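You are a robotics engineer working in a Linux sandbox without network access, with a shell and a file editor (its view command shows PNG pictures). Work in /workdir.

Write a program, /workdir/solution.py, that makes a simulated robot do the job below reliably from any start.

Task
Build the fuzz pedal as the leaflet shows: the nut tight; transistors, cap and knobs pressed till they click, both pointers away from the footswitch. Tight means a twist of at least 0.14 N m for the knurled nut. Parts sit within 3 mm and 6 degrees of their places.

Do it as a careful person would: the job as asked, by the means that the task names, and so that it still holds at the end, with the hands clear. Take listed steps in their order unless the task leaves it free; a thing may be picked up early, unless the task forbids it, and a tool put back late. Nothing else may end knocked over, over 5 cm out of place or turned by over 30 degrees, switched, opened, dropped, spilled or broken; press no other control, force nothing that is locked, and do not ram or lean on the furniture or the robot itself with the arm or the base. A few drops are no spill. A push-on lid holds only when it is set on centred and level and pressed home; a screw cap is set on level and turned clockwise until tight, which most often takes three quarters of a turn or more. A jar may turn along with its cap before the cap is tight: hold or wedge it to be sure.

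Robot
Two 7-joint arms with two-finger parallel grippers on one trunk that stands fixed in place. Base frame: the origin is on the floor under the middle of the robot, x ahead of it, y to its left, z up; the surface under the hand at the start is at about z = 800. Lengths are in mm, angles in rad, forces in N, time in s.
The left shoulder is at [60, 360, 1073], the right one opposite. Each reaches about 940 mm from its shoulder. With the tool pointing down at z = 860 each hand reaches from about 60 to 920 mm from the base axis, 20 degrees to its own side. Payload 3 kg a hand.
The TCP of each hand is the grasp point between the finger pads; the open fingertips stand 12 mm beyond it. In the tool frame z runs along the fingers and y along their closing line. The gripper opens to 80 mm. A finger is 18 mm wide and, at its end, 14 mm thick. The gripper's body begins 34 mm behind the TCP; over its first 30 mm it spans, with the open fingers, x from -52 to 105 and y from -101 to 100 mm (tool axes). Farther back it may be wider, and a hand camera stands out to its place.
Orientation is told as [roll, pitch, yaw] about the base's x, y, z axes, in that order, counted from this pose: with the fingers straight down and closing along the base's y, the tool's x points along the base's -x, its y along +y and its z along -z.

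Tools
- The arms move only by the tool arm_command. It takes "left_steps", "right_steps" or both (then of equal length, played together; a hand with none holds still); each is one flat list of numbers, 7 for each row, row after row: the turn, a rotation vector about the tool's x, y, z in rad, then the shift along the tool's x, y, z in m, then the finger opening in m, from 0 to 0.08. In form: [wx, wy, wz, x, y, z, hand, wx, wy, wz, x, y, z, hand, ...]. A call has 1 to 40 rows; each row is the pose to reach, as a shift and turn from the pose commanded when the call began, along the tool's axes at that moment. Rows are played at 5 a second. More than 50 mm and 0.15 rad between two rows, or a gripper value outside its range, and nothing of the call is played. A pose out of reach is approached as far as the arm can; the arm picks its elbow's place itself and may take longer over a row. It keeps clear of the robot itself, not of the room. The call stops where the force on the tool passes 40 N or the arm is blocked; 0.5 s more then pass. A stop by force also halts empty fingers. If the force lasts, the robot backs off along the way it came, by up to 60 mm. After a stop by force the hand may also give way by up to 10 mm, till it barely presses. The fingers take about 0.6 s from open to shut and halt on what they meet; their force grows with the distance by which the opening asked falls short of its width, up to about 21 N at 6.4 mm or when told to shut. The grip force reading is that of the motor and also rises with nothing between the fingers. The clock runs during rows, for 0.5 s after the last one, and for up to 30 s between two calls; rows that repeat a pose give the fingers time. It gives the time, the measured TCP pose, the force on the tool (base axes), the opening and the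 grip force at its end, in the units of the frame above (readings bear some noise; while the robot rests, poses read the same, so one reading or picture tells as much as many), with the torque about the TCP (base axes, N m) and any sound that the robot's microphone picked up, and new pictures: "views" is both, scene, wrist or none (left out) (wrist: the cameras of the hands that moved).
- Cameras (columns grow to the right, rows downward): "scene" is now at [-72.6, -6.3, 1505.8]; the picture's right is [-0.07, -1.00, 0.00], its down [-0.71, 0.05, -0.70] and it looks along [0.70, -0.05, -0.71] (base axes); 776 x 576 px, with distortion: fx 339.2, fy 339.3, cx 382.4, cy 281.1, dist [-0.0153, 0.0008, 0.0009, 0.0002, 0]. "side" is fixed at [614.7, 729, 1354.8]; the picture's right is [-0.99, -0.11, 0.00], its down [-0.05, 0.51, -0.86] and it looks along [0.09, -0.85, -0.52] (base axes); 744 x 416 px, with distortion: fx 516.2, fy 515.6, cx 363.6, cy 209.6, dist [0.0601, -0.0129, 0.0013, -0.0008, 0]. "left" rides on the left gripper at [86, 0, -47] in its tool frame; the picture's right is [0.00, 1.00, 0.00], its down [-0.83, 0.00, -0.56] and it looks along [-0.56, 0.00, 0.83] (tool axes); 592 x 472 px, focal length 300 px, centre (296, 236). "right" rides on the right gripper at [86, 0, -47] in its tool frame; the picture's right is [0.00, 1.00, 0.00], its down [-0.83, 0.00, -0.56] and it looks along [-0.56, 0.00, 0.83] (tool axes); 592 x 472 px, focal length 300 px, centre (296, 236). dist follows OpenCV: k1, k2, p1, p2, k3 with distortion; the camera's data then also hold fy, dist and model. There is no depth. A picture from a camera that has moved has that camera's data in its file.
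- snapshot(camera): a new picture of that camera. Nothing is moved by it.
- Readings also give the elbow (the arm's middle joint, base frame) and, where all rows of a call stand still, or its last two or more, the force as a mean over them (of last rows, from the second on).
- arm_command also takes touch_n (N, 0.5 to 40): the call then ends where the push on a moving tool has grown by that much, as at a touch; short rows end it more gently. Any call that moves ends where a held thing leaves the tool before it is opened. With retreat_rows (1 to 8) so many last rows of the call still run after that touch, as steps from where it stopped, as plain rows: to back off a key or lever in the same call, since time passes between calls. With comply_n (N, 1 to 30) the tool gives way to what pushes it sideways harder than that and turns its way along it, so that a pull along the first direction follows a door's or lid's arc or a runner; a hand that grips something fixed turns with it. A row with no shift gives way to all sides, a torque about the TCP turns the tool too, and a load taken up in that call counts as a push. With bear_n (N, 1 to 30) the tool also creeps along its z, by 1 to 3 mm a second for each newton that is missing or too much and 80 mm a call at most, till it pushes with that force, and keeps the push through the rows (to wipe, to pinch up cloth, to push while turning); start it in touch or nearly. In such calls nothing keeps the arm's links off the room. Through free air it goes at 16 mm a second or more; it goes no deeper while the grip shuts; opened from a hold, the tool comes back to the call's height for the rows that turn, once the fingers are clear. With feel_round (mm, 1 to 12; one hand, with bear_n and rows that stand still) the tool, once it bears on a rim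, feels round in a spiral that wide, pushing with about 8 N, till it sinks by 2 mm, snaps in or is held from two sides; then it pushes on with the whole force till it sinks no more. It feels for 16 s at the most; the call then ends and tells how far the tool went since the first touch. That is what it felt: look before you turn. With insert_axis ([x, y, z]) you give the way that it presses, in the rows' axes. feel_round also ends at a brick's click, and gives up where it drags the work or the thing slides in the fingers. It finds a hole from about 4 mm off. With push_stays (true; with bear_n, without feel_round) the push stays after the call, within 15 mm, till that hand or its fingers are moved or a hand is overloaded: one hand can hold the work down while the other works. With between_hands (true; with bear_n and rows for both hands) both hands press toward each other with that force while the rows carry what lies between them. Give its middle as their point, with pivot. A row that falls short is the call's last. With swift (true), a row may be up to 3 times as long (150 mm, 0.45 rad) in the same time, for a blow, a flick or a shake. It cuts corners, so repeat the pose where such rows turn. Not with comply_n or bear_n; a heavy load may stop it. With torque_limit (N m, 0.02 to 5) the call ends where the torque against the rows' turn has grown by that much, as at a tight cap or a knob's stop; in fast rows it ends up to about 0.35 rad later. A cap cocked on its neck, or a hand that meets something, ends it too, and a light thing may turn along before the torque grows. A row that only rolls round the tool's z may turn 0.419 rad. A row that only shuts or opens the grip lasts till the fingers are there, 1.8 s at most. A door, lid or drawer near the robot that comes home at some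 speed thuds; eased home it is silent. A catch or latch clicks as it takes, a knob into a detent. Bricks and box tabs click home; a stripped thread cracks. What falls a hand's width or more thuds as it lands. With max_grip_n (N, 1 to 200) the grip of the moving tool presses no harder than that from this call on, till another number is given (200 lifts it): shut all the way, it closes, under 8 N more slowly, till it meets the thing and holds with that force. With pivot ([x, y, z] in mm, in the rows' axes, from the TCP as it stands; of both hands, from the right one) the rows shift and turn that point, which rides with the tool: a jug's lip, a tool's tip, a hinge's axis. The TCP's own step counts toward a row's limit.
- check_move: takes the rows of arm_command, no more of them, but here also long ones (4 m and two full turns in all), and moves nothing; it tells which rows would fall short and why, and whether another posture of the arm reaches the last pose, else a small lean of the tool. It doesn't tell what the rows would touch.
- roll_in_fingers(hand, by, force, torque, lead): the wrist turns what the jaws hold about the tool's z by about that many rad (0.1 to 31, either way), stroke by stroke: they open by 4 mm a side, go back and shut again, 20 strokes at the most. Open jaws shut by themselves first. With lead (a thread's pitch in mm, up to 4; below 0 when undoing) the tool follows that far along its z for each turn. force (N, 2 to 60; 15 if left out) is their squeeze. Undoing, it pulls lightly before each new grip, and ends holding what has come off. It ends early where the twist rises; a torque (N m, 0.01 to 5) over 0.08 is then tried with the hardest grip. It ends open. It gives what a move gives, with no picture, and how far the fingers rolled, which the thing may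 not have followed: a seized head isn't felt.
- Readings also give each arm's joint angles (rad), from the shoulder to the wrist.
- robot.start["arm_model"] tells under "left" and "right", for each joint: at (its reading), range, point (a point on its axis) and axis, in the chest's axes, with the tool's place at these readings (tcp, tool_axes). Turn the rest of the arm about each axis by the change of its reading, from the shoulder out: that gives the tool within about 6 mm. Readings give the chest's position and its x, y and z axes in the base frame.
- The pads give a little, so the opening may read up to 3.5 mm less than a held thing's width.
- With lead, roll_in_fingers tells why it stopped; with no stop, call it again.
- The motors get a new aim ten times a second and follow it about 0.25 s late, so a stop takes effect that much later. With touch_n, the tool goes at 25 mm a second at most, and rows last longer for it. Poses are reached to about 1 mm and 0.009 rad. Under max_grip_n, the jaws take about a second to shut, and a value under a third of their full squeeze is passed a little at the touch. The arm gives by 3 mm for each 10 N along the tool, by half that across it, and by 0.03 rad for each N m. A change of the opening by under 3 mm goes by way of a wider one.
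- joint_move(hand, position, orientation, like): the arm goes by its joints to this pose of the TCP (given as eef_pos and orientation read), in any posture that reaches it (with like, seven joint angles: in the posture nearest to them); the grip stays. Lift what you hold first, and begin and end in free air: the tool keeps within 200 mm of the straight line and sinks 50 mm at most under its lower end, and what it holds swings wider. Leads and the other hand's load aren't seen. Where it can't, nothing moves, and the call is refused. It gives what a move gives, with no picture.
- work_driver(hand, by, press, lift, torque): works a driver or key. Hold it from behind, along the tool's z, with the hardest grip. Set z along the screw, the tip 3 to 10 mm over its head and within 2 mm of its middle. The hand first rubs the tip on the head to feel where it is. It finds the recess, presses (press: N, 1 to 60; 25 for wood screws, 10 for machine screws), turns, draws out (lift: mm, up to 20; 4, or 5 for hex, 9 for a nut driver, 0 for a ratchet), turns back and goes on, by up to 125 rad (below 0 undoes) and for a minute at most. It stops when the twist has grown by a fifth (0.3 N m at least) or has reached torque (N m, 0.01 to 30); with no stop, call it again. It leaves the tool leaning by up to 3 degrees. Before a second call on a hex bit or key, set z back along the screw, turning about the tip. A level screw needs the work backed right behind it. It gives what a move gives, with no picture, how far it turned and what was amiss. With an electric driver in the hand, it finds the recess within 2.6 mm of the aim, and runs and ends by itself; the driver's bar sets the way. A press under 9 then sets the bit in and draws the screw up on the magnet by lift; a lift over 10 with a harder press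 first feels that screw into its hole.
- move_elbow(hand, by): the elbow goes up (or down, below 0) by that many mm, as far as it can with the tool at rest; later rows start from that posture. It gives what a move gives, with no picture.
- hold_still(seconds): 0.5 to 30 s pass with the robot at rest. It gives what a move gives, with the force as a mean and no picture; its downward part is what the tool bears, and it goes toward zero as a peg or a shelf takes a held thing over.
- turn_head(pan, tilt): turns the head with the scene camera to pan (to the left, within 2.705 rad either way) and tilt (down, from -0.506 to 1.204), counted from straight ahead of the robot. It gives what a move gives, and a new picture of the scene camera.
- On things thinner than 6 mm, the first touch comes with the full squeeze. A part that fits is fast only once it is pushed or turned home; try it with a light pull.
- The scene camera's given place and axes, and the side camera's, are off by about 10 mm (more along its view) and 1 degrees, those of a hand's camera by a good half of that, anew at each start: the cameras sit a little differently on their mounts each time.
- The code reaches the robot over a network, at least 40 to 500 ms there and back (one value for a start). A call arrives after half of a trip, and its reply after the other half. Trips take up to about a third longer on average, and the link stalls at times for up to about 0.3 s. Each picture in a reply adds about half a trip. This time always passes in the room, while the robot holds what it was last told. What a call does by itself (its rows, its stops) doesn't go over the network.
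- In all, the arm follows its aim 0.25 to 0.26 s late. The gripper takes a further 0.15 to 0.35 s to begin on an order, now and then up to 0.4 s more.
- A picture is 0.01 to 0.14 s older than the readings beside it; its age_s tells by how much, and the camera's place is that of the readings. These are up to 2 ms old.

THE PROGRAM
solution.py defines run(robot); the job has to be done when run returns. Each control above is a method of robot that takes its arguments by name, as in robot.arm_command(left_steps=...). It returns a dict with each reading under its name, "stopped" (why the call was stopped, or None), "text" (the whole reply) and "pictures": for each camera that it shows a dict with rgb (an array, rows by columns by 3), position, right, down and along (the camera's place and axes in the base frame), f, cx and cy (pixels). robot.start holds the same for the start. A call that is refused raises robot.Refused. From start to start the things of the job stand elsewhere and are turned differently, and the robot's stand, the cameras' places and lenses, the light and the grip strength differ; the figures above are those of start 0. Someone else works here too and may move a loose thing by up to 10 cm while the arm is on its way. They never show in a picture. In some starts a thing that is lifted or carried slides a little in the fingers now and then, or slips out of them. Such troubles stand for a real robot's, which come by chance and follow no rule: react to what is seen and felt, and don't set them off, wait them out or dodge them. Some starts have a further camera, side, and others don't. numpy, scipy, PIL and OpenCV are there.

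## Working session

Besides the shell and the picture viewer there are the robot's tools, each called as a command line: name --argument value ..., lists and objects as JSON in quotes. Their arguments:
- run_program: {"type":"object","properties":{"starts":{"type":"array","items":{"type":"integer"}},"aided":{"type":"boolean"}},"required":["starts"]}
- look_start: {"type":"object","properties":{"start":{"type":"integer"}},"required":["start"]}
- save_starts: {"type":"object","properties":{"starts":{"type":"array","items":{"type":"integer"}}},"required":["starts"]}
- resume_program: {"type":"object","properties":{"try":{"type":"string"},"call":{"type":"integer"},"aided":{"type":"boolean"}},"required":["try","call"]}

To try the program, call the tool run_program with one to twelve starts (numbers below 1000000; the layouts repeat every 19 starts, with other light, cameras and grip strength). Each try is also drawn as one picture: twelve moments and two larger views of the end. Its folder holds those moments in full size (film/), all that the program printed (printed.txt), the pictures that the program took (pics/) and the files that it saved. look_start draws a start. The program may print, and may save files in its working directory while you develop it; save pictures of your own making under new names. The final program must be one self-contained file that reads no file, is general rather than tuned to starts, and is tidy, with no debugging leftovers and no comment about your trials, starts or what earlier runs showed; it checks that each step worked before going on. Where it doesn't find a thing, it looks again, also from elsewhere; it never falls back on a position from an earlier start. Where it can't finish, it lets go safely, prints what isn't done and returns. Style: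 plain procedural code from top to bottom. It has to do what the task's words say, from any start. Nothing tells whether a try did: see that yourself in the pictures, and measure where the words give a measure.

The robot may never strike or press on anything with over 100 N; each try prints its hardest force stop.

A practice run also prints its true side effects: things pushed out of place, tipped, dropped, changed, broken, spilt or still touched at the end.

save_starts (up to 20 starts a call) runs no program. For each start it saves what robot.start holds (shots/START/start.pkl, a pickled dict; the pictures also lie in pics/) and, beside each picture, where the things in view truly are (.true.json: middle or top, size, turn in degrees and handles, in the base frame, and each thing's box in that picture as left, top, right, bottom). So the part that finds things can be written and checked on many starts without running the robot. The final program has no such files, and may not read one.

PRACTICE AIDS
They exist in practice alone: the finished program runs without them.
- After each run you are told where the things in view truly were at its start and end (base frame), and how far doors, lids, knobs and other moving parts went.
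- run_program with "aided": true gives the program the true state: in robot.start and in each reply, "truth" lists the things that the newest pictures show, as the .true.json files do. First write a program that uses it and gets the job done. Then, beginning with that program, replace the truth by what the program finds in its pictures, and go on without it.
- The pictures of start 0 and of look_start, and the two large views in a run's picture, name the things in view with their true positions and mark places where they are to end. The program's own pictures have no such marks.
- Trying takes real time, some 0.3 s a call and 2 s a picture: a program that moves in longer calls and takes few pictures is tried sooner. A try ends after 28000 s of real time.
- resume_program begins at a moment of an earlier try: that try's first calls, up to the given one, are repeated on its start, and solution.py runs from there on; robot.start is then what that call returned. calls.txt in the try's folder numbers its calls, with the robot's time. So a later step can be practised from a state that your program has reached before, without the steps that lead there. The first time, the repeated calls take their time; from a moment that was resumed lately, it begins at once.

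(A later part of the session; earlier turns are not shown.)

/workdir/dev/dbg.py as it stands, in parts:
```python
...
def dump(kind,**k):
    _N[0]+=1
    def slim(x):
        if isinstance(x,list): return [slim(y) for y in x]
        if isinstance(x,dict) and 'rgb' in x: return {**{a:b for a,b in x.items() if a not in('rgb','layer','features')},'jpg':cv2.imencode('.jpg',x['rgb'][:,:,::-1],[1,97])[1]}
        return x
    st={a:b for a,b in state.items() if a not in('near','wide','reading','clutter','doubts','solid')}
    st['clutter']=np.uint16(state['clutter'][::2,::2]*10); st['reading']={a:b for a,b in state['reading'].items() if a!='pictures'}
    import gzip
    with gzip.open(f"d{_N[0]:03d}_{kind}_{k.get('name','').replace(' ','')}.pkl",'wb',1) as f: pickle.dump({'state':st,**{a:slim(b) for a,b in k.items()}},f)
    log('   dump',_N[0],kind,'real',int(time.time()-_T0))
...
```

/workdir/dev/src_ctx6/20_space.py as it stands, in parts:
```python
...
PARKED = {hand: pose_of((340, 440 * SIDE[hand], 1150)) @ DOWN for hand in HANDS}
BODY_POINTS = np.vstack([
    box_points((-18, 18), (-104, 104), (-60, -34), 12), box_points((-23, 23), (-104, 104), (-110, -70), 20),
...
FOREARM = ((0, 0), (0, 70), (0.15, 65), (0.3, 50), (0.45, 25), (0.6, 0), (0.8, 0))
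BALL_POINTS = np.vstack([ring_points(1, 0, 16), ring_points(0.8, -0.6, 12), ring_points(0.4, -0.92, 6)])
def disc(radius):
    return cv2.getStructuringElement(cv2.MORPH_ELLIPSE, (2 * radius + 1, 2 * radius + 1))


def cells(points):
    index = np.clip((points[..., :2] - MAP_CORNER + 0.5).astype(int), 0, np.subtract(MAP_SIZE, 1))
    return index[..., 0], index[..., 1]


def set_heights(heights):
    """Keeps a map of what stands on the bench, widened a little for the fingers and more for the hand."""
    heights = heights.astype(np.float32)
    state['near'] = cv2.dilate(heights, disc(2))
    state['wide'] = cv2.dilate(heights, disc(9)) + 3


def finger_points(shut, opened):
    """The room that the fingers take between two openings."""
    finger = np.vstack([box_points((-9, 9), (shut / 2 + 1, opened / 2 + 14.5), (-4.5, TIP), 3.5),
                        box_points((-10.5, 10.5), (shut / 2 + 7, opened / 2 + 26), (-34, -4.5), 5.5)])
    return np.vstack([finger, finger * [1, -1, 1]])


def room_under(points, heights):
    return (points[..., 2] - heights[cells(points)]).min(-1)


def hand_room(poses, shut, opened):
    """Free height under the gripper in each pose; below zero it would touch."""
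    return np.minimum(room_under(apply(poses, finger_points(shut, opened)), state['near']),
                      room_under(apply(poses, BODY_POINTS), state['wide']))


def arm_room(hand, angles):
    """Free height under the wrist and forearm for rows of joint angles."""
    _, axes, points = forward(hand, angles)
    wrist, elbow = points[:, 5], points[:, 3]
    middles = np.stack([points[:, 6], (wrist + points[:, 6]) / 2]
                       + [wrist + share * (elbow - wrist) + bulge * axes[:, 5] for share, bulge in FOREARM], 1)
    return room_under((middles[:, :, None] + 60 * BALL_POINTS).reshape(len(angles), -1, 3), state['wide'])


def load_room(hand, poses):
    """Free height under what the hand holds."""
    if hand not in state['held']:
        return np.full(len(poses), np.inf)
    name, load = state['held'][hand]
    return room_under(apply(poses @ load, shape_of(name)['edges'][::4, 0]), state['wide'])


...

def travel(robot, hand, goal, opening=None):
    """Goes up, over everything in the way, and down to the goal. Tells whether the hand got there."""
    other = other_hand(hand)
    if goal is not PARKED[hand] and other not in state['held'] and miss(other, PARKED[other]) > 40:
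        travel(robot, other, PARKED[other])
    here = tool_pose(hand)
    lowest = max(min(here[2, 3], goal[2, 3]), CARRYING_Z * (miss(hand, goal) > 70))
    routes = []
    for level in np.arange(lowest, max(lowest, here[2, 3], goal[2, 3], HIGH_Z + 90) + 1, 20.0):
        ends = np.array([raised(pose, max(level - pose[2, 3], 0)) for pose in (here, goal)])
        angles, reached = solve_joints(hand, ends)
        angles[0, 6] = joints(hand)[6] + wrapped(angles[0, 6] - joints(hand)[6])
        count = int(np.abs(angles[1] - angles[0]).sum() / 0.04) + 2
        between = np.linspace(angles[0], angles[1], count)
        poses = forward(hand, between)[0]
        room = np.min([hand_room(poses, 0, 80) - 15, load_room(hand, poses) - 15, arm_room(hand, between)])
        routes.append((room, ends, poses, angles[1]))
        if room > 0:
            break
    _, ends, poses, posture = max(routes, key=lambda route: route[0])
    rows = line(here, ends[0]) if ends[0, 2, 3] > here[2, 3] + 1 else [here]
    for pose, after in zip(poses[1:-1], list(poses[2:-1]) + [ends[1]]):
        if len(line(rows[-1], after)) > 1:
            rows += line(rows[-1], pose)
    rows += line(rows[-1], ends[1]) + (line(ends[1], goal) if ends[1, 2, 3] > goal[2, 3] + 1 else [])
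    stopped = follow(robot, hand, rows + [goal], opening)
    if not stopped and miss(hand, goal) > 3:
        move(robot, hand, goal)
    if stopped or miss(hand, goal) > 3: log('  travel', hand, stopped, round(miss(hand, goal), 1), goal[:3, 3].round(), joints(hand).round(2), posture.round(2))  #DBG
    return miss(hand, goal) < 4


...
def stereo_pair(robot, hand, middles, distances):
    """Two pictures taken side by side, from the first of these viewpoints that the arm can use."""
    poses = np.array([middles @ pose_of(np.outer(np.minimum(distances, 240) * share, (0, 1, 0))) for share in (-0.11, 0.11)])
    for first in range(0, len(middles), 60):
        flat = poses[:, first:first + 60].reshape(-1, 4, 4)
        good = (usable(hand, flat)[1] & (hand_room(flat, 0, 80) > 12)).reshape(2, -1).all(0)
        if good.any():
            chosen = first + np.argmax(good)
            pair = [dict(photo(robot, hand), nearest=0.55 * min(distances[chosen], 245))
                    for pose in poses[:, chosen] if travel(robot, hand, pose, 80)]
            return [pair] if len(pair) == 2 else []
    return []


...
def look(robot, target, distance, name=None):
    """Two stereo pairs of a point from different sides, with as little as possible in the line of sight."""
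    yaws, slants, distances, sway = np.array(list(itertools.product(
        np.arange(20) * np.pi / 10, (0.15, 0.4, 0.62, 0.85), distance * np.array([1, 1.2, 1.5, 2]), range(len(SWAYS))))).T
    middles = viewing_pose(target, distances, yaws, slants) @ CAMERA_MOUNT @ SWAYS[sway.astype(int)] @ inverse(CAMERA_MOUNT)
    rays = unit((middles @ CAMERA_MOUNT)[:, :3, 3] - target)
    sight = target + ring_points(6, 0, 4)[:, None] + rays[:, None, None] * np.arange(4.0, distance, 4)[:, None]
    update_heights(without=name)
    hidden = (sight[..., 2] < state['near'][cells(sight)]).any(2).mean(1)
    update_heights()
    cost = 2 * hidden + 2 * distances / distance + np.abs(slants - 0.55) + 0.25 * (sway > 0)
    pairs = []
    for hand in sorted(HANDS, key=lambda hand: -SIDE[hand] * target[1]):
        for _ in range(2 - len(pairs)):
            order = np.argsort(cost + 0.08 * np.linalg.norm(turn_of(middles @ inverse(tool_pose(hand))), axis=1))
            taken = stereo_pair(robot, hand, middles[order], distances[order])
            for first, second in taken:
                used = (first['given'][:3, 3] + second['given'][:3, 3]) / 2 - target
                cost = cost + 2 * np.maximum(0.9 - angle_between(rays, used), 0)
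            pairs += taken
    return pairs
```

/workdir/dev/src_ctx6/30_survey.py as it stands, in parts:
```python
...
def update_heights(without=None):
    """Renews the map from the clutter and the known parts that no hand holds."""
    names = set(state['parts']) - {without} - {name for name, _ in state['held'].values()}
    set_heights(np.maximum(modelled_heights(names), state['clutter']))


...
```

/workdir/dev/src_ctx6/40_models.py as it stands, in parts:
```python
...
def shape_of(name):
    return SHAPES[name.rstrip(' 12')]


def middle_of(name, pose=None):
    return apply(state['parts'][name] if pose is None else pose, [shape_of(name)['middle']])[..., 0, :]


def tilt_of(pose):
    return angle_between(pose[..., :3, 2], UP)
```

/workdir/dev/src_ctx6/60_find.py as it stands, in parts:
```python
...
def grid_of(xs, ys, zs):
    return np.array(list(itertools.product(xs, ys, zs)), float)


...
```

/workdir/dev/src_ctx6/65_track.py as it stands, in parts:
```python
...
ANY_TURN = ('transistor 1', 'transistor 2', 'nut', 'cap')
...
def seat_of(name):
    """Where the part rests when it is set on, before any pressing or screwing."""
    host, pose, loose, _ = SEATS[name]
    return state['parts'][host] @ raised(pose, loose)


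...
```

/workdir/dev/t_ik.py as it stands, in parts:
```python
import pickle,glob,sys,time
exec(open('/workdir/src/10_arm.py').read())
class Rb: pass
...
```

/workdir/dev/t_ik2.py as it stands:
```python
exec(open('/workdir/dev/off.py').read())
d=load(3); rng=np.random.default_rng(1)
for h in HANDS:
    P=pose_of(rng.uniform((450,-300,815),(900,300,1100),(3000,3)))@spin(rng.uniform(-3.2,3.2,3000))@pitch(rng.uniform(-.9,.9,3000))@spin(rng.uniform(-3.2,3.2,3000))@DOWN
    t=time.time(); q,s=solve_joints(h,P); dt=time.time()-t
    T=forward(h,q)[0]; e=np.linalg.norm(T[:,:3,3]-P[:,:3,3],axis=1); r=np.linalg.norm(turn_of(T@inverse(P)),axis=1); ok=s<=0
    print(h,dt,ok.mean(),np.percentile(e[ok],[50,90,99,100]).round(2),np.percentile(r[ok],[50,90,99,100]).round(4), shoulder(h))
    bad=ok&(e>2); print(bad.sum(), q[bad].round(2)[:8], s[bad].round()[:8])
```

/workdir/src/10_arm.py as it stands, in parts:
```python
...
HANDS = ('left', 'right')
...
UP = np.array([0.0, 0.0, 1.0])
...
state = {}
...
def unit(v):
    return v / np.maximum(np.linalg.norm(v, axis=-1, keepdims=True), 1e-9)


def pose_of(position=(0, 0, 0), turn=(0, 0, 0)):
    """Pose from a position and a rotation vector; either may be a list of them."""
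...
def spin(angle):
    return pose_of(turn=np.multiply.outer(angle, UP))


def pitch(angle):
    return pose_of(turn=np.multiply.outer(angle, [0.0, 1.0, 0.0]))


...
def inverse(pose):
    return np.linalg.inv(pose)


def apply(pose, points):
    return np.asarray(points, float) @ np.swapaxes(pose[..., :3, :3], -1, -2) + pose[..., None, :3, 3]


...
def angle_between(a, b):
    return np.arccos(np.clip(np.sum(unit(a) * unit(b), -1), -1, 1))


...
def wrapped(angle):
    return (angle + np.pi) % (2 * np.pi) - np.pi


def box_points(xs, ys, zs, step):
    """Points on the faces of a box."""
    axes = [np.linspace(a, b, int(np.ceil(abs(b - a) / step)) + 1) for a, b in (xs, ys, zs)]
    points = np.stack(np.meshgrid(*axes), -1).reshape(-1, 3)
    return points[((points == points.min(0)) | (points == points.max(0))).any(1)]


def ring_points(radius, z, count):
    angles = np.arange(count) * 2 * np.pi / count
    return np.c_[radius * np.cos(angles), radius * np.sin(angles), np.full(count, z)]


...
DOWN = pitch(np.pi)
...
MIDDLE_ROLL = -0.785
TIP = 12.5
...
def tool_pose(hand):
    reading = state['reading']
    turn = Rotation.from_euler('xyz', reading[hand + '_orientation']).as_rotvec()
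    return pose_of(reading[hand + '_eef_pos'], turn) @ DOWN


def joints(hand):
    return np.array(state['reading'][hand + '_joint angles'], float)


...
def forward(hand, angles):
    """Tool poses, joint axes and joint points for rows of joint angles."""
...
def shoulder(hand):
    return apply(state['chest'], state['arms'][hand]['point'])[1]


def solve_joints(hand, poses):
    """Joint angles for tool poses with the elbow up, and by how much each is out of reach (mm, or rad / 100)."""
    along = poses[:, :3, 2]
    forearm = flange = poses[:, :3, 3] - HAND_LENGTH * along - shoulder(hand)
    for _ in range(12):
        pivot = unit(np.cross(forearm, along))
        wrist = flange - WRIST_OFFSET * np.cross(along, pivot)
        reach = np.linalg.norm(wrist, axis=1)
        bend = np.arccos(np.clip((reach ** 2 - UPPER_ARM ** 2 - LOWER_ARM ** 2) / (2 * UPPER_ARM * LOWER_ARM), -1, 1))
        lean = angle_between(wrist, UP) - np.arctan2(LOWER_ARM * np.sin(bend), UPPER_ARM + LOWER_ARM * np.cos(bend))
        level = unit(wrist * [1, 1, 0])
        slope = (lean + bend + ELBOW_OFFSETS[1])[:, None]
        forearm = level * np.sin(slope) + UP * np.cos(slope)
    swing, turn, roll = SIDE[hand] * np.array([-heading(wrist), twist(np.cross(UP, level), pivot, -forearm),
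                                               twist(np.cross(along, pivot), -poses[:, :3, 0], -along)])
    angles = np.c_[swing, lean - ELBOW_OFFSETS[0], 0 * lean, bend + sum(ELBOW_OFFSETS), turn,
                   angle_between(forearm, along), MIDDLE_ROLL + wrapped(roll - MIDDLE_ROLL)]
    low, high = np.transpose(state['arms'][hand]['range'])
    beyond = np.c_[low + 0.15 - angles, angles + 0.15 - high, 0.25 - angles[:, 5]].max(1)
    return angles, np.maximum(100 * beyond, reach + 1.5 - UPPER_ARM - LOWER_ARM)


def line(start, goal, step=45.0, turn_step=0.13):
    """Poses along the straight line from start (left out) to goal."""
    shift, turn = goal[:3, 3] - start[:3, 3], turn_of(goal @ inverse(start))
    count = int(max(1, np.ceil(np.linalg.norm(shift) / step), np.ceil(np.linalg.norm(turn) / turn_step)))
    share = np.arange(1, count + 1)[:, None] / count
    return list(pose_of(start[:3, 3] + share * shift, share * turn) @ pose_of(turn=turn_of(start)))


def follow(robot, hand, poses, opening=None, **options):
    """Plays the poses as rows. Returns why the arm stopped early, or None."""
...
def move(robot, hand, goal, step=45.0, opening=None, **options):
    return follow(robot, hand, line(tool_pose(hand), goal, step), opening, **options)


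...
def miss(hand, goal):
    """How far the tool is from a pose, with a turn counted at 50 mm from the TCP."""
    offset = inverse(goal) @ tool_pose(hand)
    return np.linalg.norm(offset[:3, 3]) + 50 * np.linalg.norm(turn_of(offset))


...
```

```bash
cd /workdir; python3 - <<'E'
p='src/10_arm.py'; s=open(p).read()
s=s.replace("0.25 - angles[:, 5]]","0.25 + 0.2 * np.abs(turn) - angles[:, 5]]")
open(p,'w').write(s)
p='src/20_space.py'; s=open(p).read()
a=s.index('BODY_POINTS = '); b=s.index('SWAYS =')
s=s[:a]+'''FINGER_POINTS = np.vstack([box_points((-9, 9), (1, 14.5), (-4.5, TIP), 4.5)]
                          + [box_points((-10.5, 10.5), (7, outer), (z, z), 5.5) for outer, z in ((17, -8), (20, -14), (23, -21), (26, -28))])
BODY_POINTS = np.vstack([
    box_points((-18, 18), (-104, 104), (-34, -34), 9), box_points((-19, 19), (-104, 104), (-60, -47), 13),
    box_points((-23, 23), (-104, 104), (-110, -75), 23), box_points((-52, -27), (-18, 18), (-81, -44), 9),
    box_points((75, 110), (-14, 14), (-82, -48), 10), box_points((30, 75), (-14, 14), (-100, -80), 15),
    box_points((-25, 25), (45, 95), (-160, -115), 25)] + [ring_points(48, z, 16) for z in (-110, -140, -170, -200)])
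'''+s[b:]
a=s.index('def set_heights'); b=s.index('def travel')
s=s[:a]+'''def set_heights(heights):
    """Keeps two maps of what stands on the bench: a tight one, and one with a wide margin."""
    heights = heights.astype(np.float32)
    state['heights'] = np.array([cv2.dilate(heights, disc(2)), cv2.dilate(heights, disc(9)) + 3])


def room_under(points):
    """The least free height under each set of points, by the tight map and by the wide one."""
    rows, columns = cells(points)
    return (points[..., 2] - state['heights'][:, rows, columns]).min(-1)


def finger_points(opening):
    finger = FINGER_POINTS + np.multiply.outer(opening, [[0, 0.5, 0]])
    return np.concatenate([finger, finger * [1, -1, 1]], -2)


def hand_room(poses):
    """Free height under the gripper at any opening, with the wide margin; below zero it would touch."""
    return room_under(apply(poses, np.vstack([BODY_POINTS, *finger_points([0, 40, 80])])))[1]


def arm_room(hand, angles):
    """Free height under the wrist and forearm for rows of joint angles."""
    _, axes, points = forward(hand, angles)
    wrist, elbow = points[:, 5], points[:, 3]
    middles = np.stack([points[:, 6], (wrist + points[:, 6]) / 2]
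                       + [wrist + share * (elbow - wrist) + bulge * axes[:, 5] for share, bulge in FOREARM], 1)
    return room_under((middles[:, :, None] + 60 * BALL_POINTS).reshape(len(angles), -1, 3))[1]


def load_room(hand, poses):
    """Free height under what the hand holds."""
    if hand not in state['held']:
        return np.full(len(poses), np.inf)
    name, load = state['held'][hand]
    return room_under(apply(poses @ load, shape_of(name)['edges'][::4, 0]))[1]


def usable(hand, poses):
    """Whether the arm reaches each pose with ease and with room to spare."""
    angles, beyond = solve_joints(hand, poses)
    return (beyond < -3) & (arm_room(hand, angles) > 0) & (hand_room(poses) > 12)


'''+s[b:]
a=s.index("        angles, reached = solve_joints(hand, ends)"); b=s.index("    if not stopped and miss(hand, goal) > 3:")
s=s[:a]+'''        angles, beyond = solve_joints(hand, ends)
        angles[0, 6] = joints(hand)[6] + wrapped(angles[0, 6] - joints(hand)[6])
        between = np.linspace(angles[0], angles[1], int(np.abs(angles[1] - angles[0]).sum() / 0.04) + 2)
        poses = forward(hand, between)[0]
        room = np.min([hand_room(poses) - 15, load_room(hand, poses) - 15, arm_room(hand, between)])
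        routes.append((room, ends, poses, angles[1]))
        if room > 0:
            break
    _, ends, poses, posture = max(routes, key=lambda route: route[0])
    rows = [ends[0]]
    for pose, after in zip(poses[1:-1], list(poses[2:-1]) + [ends[1]]):
        if len(line(rows[-1], after)) > 1:
            rows += line(rows[-1], pose)
    rows += line(rows[-1], ends[1]) + ([ends[1]] + line(ends[1], goal) if ends[1, 2, 3] > goal[2, 3] + 1 else [])
    stopped = ends[0, 2, 3] > here[2, 3] + 1 and move(robot, hand, ends[0])
    stopped = stopped or follow(robot, hand, line(tool_pose(hand), rows[0])[:-1] + rows[1:] + [goal], opening)
'''+s[b:]
s=s.replace("good = (usable(hand, flat)[1] & (hand_room(flat, 0, 80) > 12)).reshape(2, -1).all(0)","good = usable(hand, flat).reshape(2, -1).all(0)")
s=s.replace("        flat = poses[:, first:first + 60].reshape(-1, 4, 4)\n        good = usable(hand, flat).reshape(2, -1).all(0)","        good = usable(hand, poses[:, first:first + 60].reshape(-1, 4, 4)).reshape(2, -1).all(0)")
s=s.replace("state['near'][cells(sight)]","state['heights'][0][cells(sight)]")
open(p,'w').write(s)
E
cat > src/70_grasp.py <<'E'


# ---------------------------------------------------------------- planning grasps

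IMPOSSIBLE = 50.0


def patch(xs, zs):
    return grid_of(np.linspace(*xs, 2 + int(np.ptp(xs))), [0], np.linspace(*zs, 2 + int(2 * np.ptp(zs))))


def grip(uses, span, sides, xs, zs, avoid=((0, 0), (99, 99)), frame=np.eye(4)):
    """A way to hold a part: the pads close along the frame's y, from one of so many sides, on the patch xs by zs,
    and keep off the patch to avoid."""
    middle = [np.mean(xs), 0, np.mean(zs)]
    return {'uses': uses, 'span': span, 'sides': sides, 'frame': frame @ pose_of(middle),
            'patch': patch(xs, zs) - middle, 'avoid': patch(*avoid) - middle}


def end_grip(height, radius):
    return grip(['rest'], height, 2, (-radius, radius), (-radius, radius), frame=pose_of((0, 0, height / 2), (np.pi / 2, 0, 0)))


BOTH_USES = ['seat', 'rest']
GRIPS = {'board': [grip(BOTH_USES, 48.2, 2, (-6, 6), (-1.5, 2.5))],
         'cover': [grip(BOTH_USES, 58.2, 2, (-7, 7), (17, 32))],
         'battery': [grip(BOTH_USES, 48.3, 2, (-7.5, 7.5), (4, 12), frame=pose_of((0.35, 0, 0)) @ spin(np.pi / 2)),
                     grip(['rest'], 25.6, 2, (-7.5, 7.5), (3, 13))],
         'transistor': [grip(BOTH_USES, 9.2, 720, (0, 0), (8, 16), ((-3.5, 3.5), (5.6, 6.4))),
                        grip(['pass'], 4.2, 720, (0, 0), (1, 3.5), ((-30, 30), (5.6, 7))), end_grip(16, 1.5)],
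         'nut': [grip(BOTH_USES, 21.5, 720, (0, 0), (1.5, 9)), end_grip(9.6, 7)],
         'cap': [grip(BOTH_USES, 22, 720, (0, 0), (1.5, 9)), end_grip(12.7, 5)],
         'knob': [grip(BOTH_USES, 19.8, 720, (0, 0), (5, 16), ((-6, 6), (0, 3))), end_grip(16.8, 6)]}
# Side, lean, shift across and along the pads, clearance, two slips of alignment, turn on the seat.
GRASP_BOUNDS = ((-0.1, 1.1), (-np.pi, np.pi), (-8, 8), (0, 14), (5, 14), (-1, 1), (-1, 1), (-3.5, 3.5))


def grips_of(name):
    return next(grips for kind, grips in GRIPS.items() if kind in name)


def lean_of(poses):
    return angle_between(poses[..., :3, 2], -UP)


def backed(pose, distance):
    """The pose drawn back upward, square to the closing line, so that the pads slide past what is between them."""
    closing = pose[:3, 1]
    return pose_of(distance * unit(UP - closing * closing[2])) @ pose


def minimise(cost, bounds):
    """Improves many random points by trial steps, keeping ever fewer of them. Returns the best as a row, and its cost."""
    random, (low, high) = state['random'], np.transpose(bounds)
    points = random.uniform(low, high, (6000, len(low)))
    costs = np.concatenate([cost(batch) for batch in np.split(points, 6)])
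    for keep in (120, 80, 60, 40, 30, 20, 15, 10, 8, 6, 4, 3, 2, 1):
        order = np.argsort(costs)[:keep]
        size = (240 // keep, keep, len(low))
        steps = random.normal(size=size) * 0.1 ** random.uniform(0.7, 2.3, size[:2] + (1,)) * (random.random(size) < 0.5)
        trials = np.clip(points[order] + steps * (high - low), low, high)
        family, marks = np.vstack([points[None, order], trials]), np.vstack([costs[order], cost(np.vstack(trials)).reshape(-1, keep)])
        points, costs = family[marks.argmin(0), np.arange(keep)], marks.min(0)
    return points, costs[0]


def limit(excess):
    return np.where(excess > 0, IMPOSSIBLE + excess, 0)


def pose_costs(hand, poses, shut, opened):
    """How ill each pose suits a hand whose fingers move between two openings."""
    angles, beyond = solve_joints(hand, poses)
    fingers = np.minimum(*(room_under(apply(poses, finger_points(opening))) for opening in (shut, opened)))
    body = room_under(apply(poses, BODY_POINTS))
    excess = np.maximum([beyond, 1 - fingers[0], 2 - body[0], -arm_room(hand, angles)], 0).sum(0)
    strain = 0.6 * np.maximum(1.1 - angles[:, 3], 0) + 0.3 * np.maximum(np.abs(angles[:, 6] - MIDDLE_ROLL) - 2.2, 0)
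    return limit(excess) + strain + 0.05 * np.clip(-fingers[1], 0, 10) + 0.1 * np.clip(-body[1], 0, 15)


def landing_costs(name, placed):
    """How ill a part lands from these poses: a transistor is laid on its side, all else stood upright."""
    return 1.5 * (tilt_of(placed) - 1.67 * ('transistor' in name)) ** 2


def grasps_of(way, x):
    """For rows of grasp figures: the tool's pose on the part once held and while it closes, the opening, and the hold's cost."""
    side, lean, across, along, clearance = x[:, :5].T
    slips = 0.7 * (x[:, 5:7] - np.clip(x[:, 5:7], -0.5, 0.5))
    frames = way['frame'] @ spin(2 * np.pi * np.round(side * way['sides']) / way['sides'])
    pads = pitch(lean) @ DOWN @ pose_of(np.c_[-across, 0 * across, -along])

    def depth(points):
        across, _, along = np.moveaxis(apply(inverse(pads), points), -1, 0)
        return np.min([9 - np.abs(across), along + 4.5, TIP - along], 0)
    share = np.clip(depth(way['patch']) - 0.5, 0, 1).mean(1)
    slip = np.abs(slips).sum(1)
    costs = (limit(np.maximum(20 * (0.33 - share), depth(way['avoid']).max(1) + 1)) + 1.5 * (1 - share) ** 2 + 0.3 * (1 - share)
             + 0.03 * np.abs(across) + 0.01 * np.abs(along - 5) + 0.04 * (14 - clearance) + 6 * slip)
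    closing = frames @ pose_of(turn=np.c_[slips[:, 0], 0 * slip, slips[:, 1]]) @ pads
    return frames @ pads, closing, way['span'] + clearance + 20 * slip, costs


def holding_costs(name, use, loads):
    """How ill each pose in the hand suits the use, wherever the part is to go."""
    skin = shape_of(name)['skin'][:, 0]
    skin = apply(loads, skin[::len(skin) // 100 + 1])
    costs = limit((-skin[..., 2] - 30 - 0.2 * np.abs(skin[..., 0])).max(1))
    lean = np.arctan2(loads[:, 0, 2], -loads[:, 2, 2])
    if use == 'seat':
        return costs + limit(30 * (np.abs(lean) - 0.7)) + 2 * lean ** 2 + ('knob' in name) * 5 * np.maximum(-lean - 0.1, 0)
    if use == 'pass':
        return costs + limit(30 * (np.abs(np.abs(lean) - 1.8) - 0.4)) + 2
    leans = np.linspace(-0.44, 0.8, 12)[:, None]
    return costs + 3.5 + (landing_costs(name, pitch(leans) @ DOWN @ loads) + 0.3 * leans ** 2).min(0)


def seating_poses(name, loads, turns):
    return seat_of(name) @ spin(turns * (name in ANY_TURN)) @ inverse(loads)


def grasp_costs(hand, name, way, use, x):
    pose = state['parts'][name]
    grasps, closing, opening, costs = grasps_of(way, x)
    picks = pose @ closing
    costs += 1.2 * lean_of(picks) ** 2 + 5 * (use == 'seat' and tilt_of(pose) > 0.2 and 'transistor' not in name)
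    costs += limit(30 * np.maximum(lean_of(picks) - 1, np.abs(picks[:, 2, 1]) - 0.4))
    live = costs < IMPOSSIBLE
    if live.any():
        costs[live] += holding_costs(name, use, inverse(grasps[live]))
    live = costs < IMPOSSIBLE
    if live.any():
        costs[live] += pose_costs(hand, picks[live], way['span'], opening[live])
    if live.any() and use == 'seat':
        costs[live] += pose_costs(hand, seating_poses(name, inverse(grasps[live]), x[live, 7]), way['span'], way['span'] + RELEASE)
    return costs + 10 * IMPOSSIBLE * ~live


def plan_grasp(name):
    """The best way to take the part: to seat it, else to pass it to the other hand, else to set it down better."""
    update_heights(without=name)
    best = {'cost': IMPOSSIBLE}
    for (use, least), way, hand in itertools.product((('seat', 0), ('pass', 2.2), ('rest', 3.6)), grips_of(name), HANDS):
        if use in way['uses'] and best['cost'] > least and np.linalg.norm(middle_of(name) - shoulder(hand)) < 990:
            x, cost = minimise(lambda x: grasp_costs(hand, name, way, use, x), GRASP_BOUNDS)
            if cost < best['cost']:
                (grasp,), (closing,), (opening,), _ = grasps_of(way, x)
                best = {'cost': cost, 'hand': hand, 'use': use, 'grasp': grasp, 'closing': closing, 'span': way['span'], 'opening': opening}
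    update_heights()
    return best if 'hand' in best else None
E
sed -i 's/^IMPOSSIBLE = 50.0/IMPOSSIBLE = 50.0\nRELEASE = 7.5/' src/70_grasp.py
sed -i "s/'near','wide',/'heights','random',/" dev/dbg.py
grep -n "'near'\|'wide'\|REST_JOINTS" src/*.py; OMP_NUM_THREADS=1 python3 dev/t_ik2.py | grep -v '^ \['; time OMP_NUM_THREADS=1 python3 dev/t_plan.py 95 97
```

```text
left 0.039131879806518555 0.4713333333333333 [0.08 0.09 0.11 0.17] [0.0001 0.0001 0.0002 0.0005] [  59.8  359.9 1072.9]
0 [] []
right 0.03620147705078125 0.4676666666666667 [0.12 0.14 0.15 0.19] [0.0001 0.0002 0.0002 0.0004] [  59.8 -360.1 1072.9]
0 [] []
95(L0) 0s | boa seat r c0.0 w48 l0 7s | tra seat r c0.5 w9 l15 5s | tra seat r c0.8 w9 l4 6s | bat t18 rest r c3.7 w26 l10 16s | cov seat l c0.0 w58 l0 9s | nut seat l c0.8 w22 l2 8s | cap seat r c0.2 w22 l0 8s | cre seat l c0.6 w20 l4 7s | blu seat l c1.3 w20 l7 6s
97(L2) 1s | boa seat r c0.2 w48 l5 7s | tra seat r c0.1 w9 l6 7s | tra t95 rest r c7.9 w16 l42 5s | bat seat r c0.5 w48 l3 9s | cov seat r c1.9 w58 l10 9s | nut NONE 13s | cap(err 4) t174 rest l c11.7 w22 l29 6s | cre seat r c0.8 w20 l6 7s | blu seat l c3.0 w20 l35 4s
real	2m19.608s
user	2m17.667s
sys	0m1.640s
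```

```bash
cd /workdir; ls runs/017_start0 | head -20; for r in 015 016 017 018; do echo == $r; cut -c1-190 runs/${r}_start0/printed.txt | tail -14; done
```

```text
calls.txt
film
film.png
pics
printed.txt
solution.py
== 015
right_eef_pos: [499.0, -250.2, 1099.2]
right_orientation: [-0.002, -0.005, 0.003]
right_ft_force: [0.2, -0.1, 0.0]
right_mean force: [0.16, -0.19, 0.08]
right_torque: [-0.03, 0.03, -0.02]
right_gripper_width: 79.9
right_grip_force: 0.1
right_joint angles: [0.054, -0.316, 0.178, 2.332, 0.058, 1.117, 0.194]
right_elbow: [39.2, -347.0, 1399.1]
chest position: [0.1, 0.0, 1073.1]
chest axes: [[1.0, 0.0, 0.0], [0.0, 1.0, 0.0], [0.0, 0.0, 1.0]]
head pan, tilt: [-0.068, 0.792]
fingers rolled: 6.301
strokes: 3
== 016
   TRUE knurled nut [550.0, 4.0, 859.0] 27.0 0 [854.0, 864.0]
   TRUE pedal base [607.0, -15.0, 846.0] -109.0 0 [812.0, 880.0]
roll t 513.1 [550.6, 3.5, 868.7] [-0.004, 0.0, 2.202] F [3.3, -0.2, -0.6] T [-0.02, -0.02, 0.11] w 20.5 21.3 []
(array([-0.023, -0.025,  0.078]), array([0.017, 0.01 , 0.018]), [2.06, 0.48, 0.06])
   TRUE knurled nut [550.0, 4.0, 859.0] 22.0 0 [854.0, 864.0]
   TRUE pedal base [605.0, -20.0, 846.0] -114.0 0 [812.0, 880.0]
roll t 520.9 [550.3, 3.8, 868.7] [-0.002, -0.002, 2.11] F [0.3, 0.9, -0.2] T [-0.02, 0.05, 0.14] w 20.8 21.1 []
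(array([-0.005, -0.012,  0.07 ]), array([0.029, 0.045, 0.026]), [0.41, 0.55, 0.17])
   TRUE knurled nut [550.0, 4.0, 859.0] 19.0 0 [854.0, 864.0]
   TRUE pedal base [605.0, -22.0, 846.0] -115.0 0 [812.0, 880.0]
roll t 528.6 [550.7, 3.6, 868.7] [-0.002, -0.003, 2.011] F [1.1, 0.5, 0.3] T [-0.01, -0.01, 0.2] w 21.2 20.1 []
(array([ 0.007, -0.003,  0.055]), array([0.025, 0.043, 0.031]), [-0.07, -0.01, 0.06])
   TRUE knurled nut [551.0, 4.0, 859.0] 19.0 0 [854.0, 864.0]
   TRUE pedal base [605.0, -22.0, 846.0] -116.0 0 [812.0, 880.0]
== 017
roll 0.1 t 451.0 [550.6, 4.2, 869.7] [-0.002, -0.002, 2.824] F [0.2, 0.4, 0.7] T [0.03, 0.03, -0.03] w 20.3 20.8 ['stopped in row 3 (left hand): the torque grew by the amount asked; the comm
     nut [550.0, 4.0, 859.0] base [610.0, -1.0, 846.0] -95.0 rel 150.0
roll 0.12 t 455.5 [550.5, 4.2, 869.6] [-0.002, -0.002, 2.787] F [0.6, -0.5, -0.2] T [-0.01, -0.01, -0.03] w 20.4 21.0 ['stopped in row 3 (left hand): the torque grew by the amount asked; the
     nut [550.0, 4.0, 859.0] base [610.0, -1.0, 846.0] -95.0 rel 147.0
roll 0.14 t 459.9 [550.5, 4.2, 869.6] [-0.002, -0.002, 2.749] F [1.3, -0.1, -0.2] T [-0.03, 0.03, -0.12] w 20.1 20.9 ['stopped in row 3 (left hand): the torque grew by the amount asked; the 
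     nut [550.0, 4.0, 859.0] base [610.0, -1.0, 846.0] -95.0 rel 145.0
roll 0.16 t 464.3 [550.5, 4.2, 869.6] [0.0, 0.0, 2.711] F [0.0, 0.4, 0.5] T [-0.02, 0.03, -0.07] w 20.4 20.6 ['stopped in row 3 (left hand): the torque grew by the amount asked; the commande
     nut [550.0, 4.0, 859.0] base [610.0, -1.0, 846.0] -95.0 rel 143.0
roll 0.18 t 468.7 [550.6, 4.1, 869.6] [0.0, 0.0, 2.681] F [-0.3, 1.4, -0.9] T [0.02, 0.01, -0.05] w 20.5 20.8 ['stopped in row 3 (left hand): the torque grew by the amount asked; the command
     nut [550.0, 4.0, 859.0] base [610.0, -1.0, 846.0] -95.0 rel 141.0
roll 0.2 t 473.3 [550.9, 4.1, 870.4] [0.0, 0.002, 2.613] F [0.1, -0.2, 0.2] T [0.04, 0.03, -0.02] w 20.4 21.0 ['stopped in row 3 (left hand): the torque grew by the amount asked; the command
     nut [550.0, 4.0, 859.0] base [610.0, -1.0, 846.0] -95.0 rel 139.0
roll 0.25 t 480.4 [550.9, 3.6, 870.4] [0.002, 0.005, 2.217] F [-0.6, -2.5, 3.0] T [0.02, -0.01, 0.05] w 20.9 21.1 []
     nut [550.0, 4.0, 859.0] base [610.0, -1.0, 846.0] -95.0 rel 137.0
== 018
```

```bash
cd /workdir; sed -n '/^def run/,$p' runs/017_start0/solution.py; cut -c1-260 runs/017_start0/printed.txt | head -24; sed -n '/^def run/,$p' runs/019_start0/solution.py | head -40;  cut -c1-200 runs/019_start0/printed.txt | head -24
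```

```text
def runin(robot,h,p,R,g,up=16,n=4,tol=0.25,verbose=True):
    p=np.array(p,float)
    move(robot,h,p+[0,0,up],R,g)
    r=rel(robot,h,[0,0,-up],g,n=2)
    for i in range(n):
        q,Q=pose(h); e,w=err(h,p,R)
        if verbose: print('  runin',i,e,w)
        if abs(e[:2]).max()<tol and abs(w).max()<4: break
        wv=Rot.from_matrix(Q.T@R).as_rotvec()
        rows=[]
        for u in (up,up,up/2,0): rows+=[*wv,*(Q.T@(p-q+[0,0,u])/1000),g/1000]
        note(robot.arm_command(**{h+'_steps':[float(x) for x in rows]}))
def T(robot,name,near=None):
    t=robot.snapshot(camera='scene')['truth']; t=t['things'] if isinstance(t,dict) else t
    c=[x for x in t if name in x['name']]
    if near is not None: c.sort(key=lambda x:np.linalg.norm(np.array(x['centre'][:2])-near))
    return c[0]
def path(robot,h,pts,g):
    for p,rpy in pts: move(robot,h,p,rpy2R(rpy),g)
def roll(robot,h,a,g,n=1,dz=0,**kw):
    rows=[]
    for i in range(1,n+1): rows+=[0,0,a*i/n,0,0,dz*i/n/1000,g/1000]
    return note(robot.arm_command(**{h+'_steps':[float(x) for x in rows]},**kw))
def tq(robot,h,n=6):
    t=[]
    for i in range(n):
        r=note(robot.hold_still(seconds=0.5)); t.append(r[h+'_torque'])
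    return np.mean(t,0).round(3), np.std(t,0).round(3), r[h+'_mean force']
def nb(robot):
    t=robot.snapshot(camera='scene')['truth']; t=t['things'] if isinstance(t,dict) else t
    d={x['name']:x for x in t}
    a,b=d['knurled nut'],d['pedal base']
    print('     nut',a['centre'],'base',b['centre'],b['yaw'],'rel',(a['yaw']-b['yaw'])%360)

def run(robot):
    note(robot.start)
    h='left'
    n=T(robot,'nut'); print(n)
    p=np.array(n['centre'],float)
    R=rpy2R([0,0,3.0])
    move(robot,h,[p[0],p[1],900],R,34)
    runin(robot,h,[p[0],p[1],890],R,34,n=2)
    r=rel(robot,h,[0,0,-20],34,n=3,touch_n=4); show(h,r,'at')
    r=rel(robot,h,[0,0,0],0); show(h,r,'grip')
    for lim in (0.08,0.1,0.12,0.14,0.16,0.18,0.2,0.25):
        r=roll(robot,h,0.4,0,n=10,bear_n=4,torque_limit=lim); show(h,r,f'roll {lim}'); nb(robot)
        r=rel(robot,h,[0,0,0],30); r=rel(robot,h,[0,0,870-pose(h)[0][2]],30); r=rel(robot,h,[0,0,0],0)
{'name': 'knurled nut', 'centre': [550.0, 4.0, 859.0], 'size': [22.0, 21.0, 10.0], 'yaw': 66.0, 'tilt': 0, 'foot_top_z': [854.0, 864.0]}
  runin 0 [ 0.6 -0.2 -0.5] [ 3. -0.  4.]
  runin 1 [-0.5  0.1 -0.2] [-5. -2.  2.]
at t 443.3 [550.6, 4.1, 870.5] [-0.004, 0.002, 2.993] F [0.0, -0.1, 0.4] T [0.03, 0.02, -0.04] w 33.4 0.1 []
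grip t 444.5 [550.7, 4.3, 870.6] [-0.002, 0.002, 2.993] F [0.0, 0.9, -0.1] T [-0.03, 0.02, 0.01] w 20.2 21.2 []
roll 0.08 t 446.5 [550.8, 4.2, 870.5] [-0.002, -0.002, 2.873] F [-0.2, -0.2, 0.1] T [0.03, -0.01, -0.06] w 20.2 20.9 ['stopped in row 4 (left hand): the torque grew by the amount asked; the commanded pose is now the measured one']
     nut [550.0, 4.0, 859.0] base [610.0, -1.0, 846.0] -95.0 rel 153.0
roll 0.1 t 451.0 [550.6, 4.2, 869.7] [-0.002, -0.002, 2.824] F [0.2, 0.4, 0.7] T [0.03, 0.03, -0.03] w 20.3 20.8 ['stopped in row 3 (left hand): the torque grew by the amount asked; the commanded pose is now the measured one']
     nut [550.0, 4.0, 859.0] base [610.0, -1.0, 846.0] -95.0 rel 150.0
roll 0.12 t 455.5 [550.5, 4.2, 869.6] [-0.002, -0.002, 2.787] F [0.6, -0.5, -0.2] T [-0.01, -0.01, -0.03] w 20.4 21.0 ['stopped in row 3 (left hand): the torque grew by the amount asked; the commanded pose is now the measured one']
     nut [550.0, 4.0, 859.0] base [610.0, -1.0, 846.0] -95.0 rel 147.0
roll 0.14 t 459.9 [550.5, 4.2, 869.6] [-0.002, -0.002, 2.749] F [1.3, -0.1, -0.2] T [-0.03, 0.03, -0.12] w 20.1 20.9 ['stopped in row 3 (left hand): the torque grew by the amount asked; the commanded pose is now the measured one']
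     nut [550.0, 4.0, 859.0] base [610.0, -1.0, 846.0] -95.0 rel 145.0
roll 0.16 t 464.3 [550.5, 4.2, 869.6] [0.0, 0.0, 2.711] F [0.0, 0.4, 0.5] T [-0.02, 0.03, -0.07] w 20.4 20.6 ['stopped in row 3 (left hand): the torque grew by the amount asked; the commanded pose is now the measured one']
     nut [550.0, 4.0, 859.0] base [610.0, -1.0, 846.0] -95.0 rel 143.0
roll 0.18 t 468.7 [550.6, 4.1, 869.6] [0.0, 0.0, 2.681] F [-0.3, 1.4, -0.9] T [0.02, 0.01, -0.05] w 20.5 20.8 ['stopped in row 3 (left hand): the torque grew by the amount asked; the commanded pose is now the measured one']
     nut [550.0, 4.0, 859.0] base [610.0, -1.0, 846.0] -95.0 rel 141.0
roll 0.2 t 473.3 [550.9, 4.1, 870.4] [0.0, 0.002, 2.613] F [0.1, -0.2, 0.2] T [0.04, 0.03, -0.02] w 20.4 21.0 ['stopped in row 3 (left hand): the torque grew by the amount asked; the commanded pose is now the measured one']
     nut [550.0, 4.0, 859.0] base [610.0, -1.0, 846.0] -95.0 rel 139.0
roll 0.25 t 480.4 [550.9, 3.6, 870.4] [0.002, 0.005, 2.217] F [-0.6, -2.5, 3.0] T [0.02, -0.01, 0.05] w 20.9 21.1 []
     nut [550.0, 4.0, 859.0] base [610.0, -1.0, 846.0] -95.0 rel 137.0
def runin(robot,h,p,R,g,up=16,n=4,tol=0.25,verbose=True):
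    p=np.array(p,float)
    move(robot,h,p+[0,0,up],R,g)
    r=rel(robot,h,[0,0,-up],g,n=2)
    for i in range(n):
        q,Q=pose(h); e,w=err(h,p,R)
        if verbose: print('  runin',i,e,w)
        if abs(e[:2]).max()<tol and abs(w).max()<4: break
        wv=Rot.from_matrix(Q.T@R).as_rotvec()
        rows=[]
        for u in (up,up,up/2,0): rows+=[*wv,*(Q.T@(p-q+[0,0,u])/1000),g/1000]
        note(robot.arm_command(**{h+'_steps':[float(x) for x in rows]}))
def T(robot,name,near=None):
    t=robot.snapshot(camera='scene')['truth']; t=t['things'] if isinstance(t,dict) else t
    c=[x for x in t if name in x['name']]
    if near is not None: c.sort(key=lambda x:np.linalg.norm(np.array(x['centre'][:2])-near))
    return c[0]
def path(robot,h,pts,g):
    for p,rpy in pts: move(robot,h,p,rpy2R(rpy),g)
def roll(robot,h,a,g,n=1,dz=0,**kw):
    rows=[]
    for i in range(1,n+1): rows+=[0,0,a*i/n,0,0,dz*i/n/1000,g/1000]
    return note(robot.arm_command(**{h+'_steps':[float(x) for x in rows]},**kw))
def tq(robot,h,n=6):
    t=[]
    for i in range(n):
        r=note(robot.hold_still(seconds=0.5)); t.append(r[h+'_torque'])
    return np.mean(t,0).round(3), np.std(t,0).round(3), r[h+'_mean force']
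def nb(robot):
    t=robot.snapshot(camera='scene')['truth']; t=t['things'] if isinstance(t,dict) else t
    d={x['name']:x for x in t}
    a,b=d['knurled nut'],d['pedal base']
    print('     nut',a['centre'],'base',b['centre'],b['yaw'],'rel',(a['yaw']-b['yaw'])%360)

def run(robot):
    note(robot.start)
    h='left'
    rel(robot,h,[0,0,0],40); rel(robot,h,[0,0,100],40,n=3)
    path(robot,h,[([560,100,1000],[0,0,3.8]),([560,100,1000],[0,0,5.0]),([560,150,1000],[0,0,0])],80)
    for nm,t in (('kc',[729,248,808]),('kb',[753,76,808]),('cap',[491,107,806])):
```

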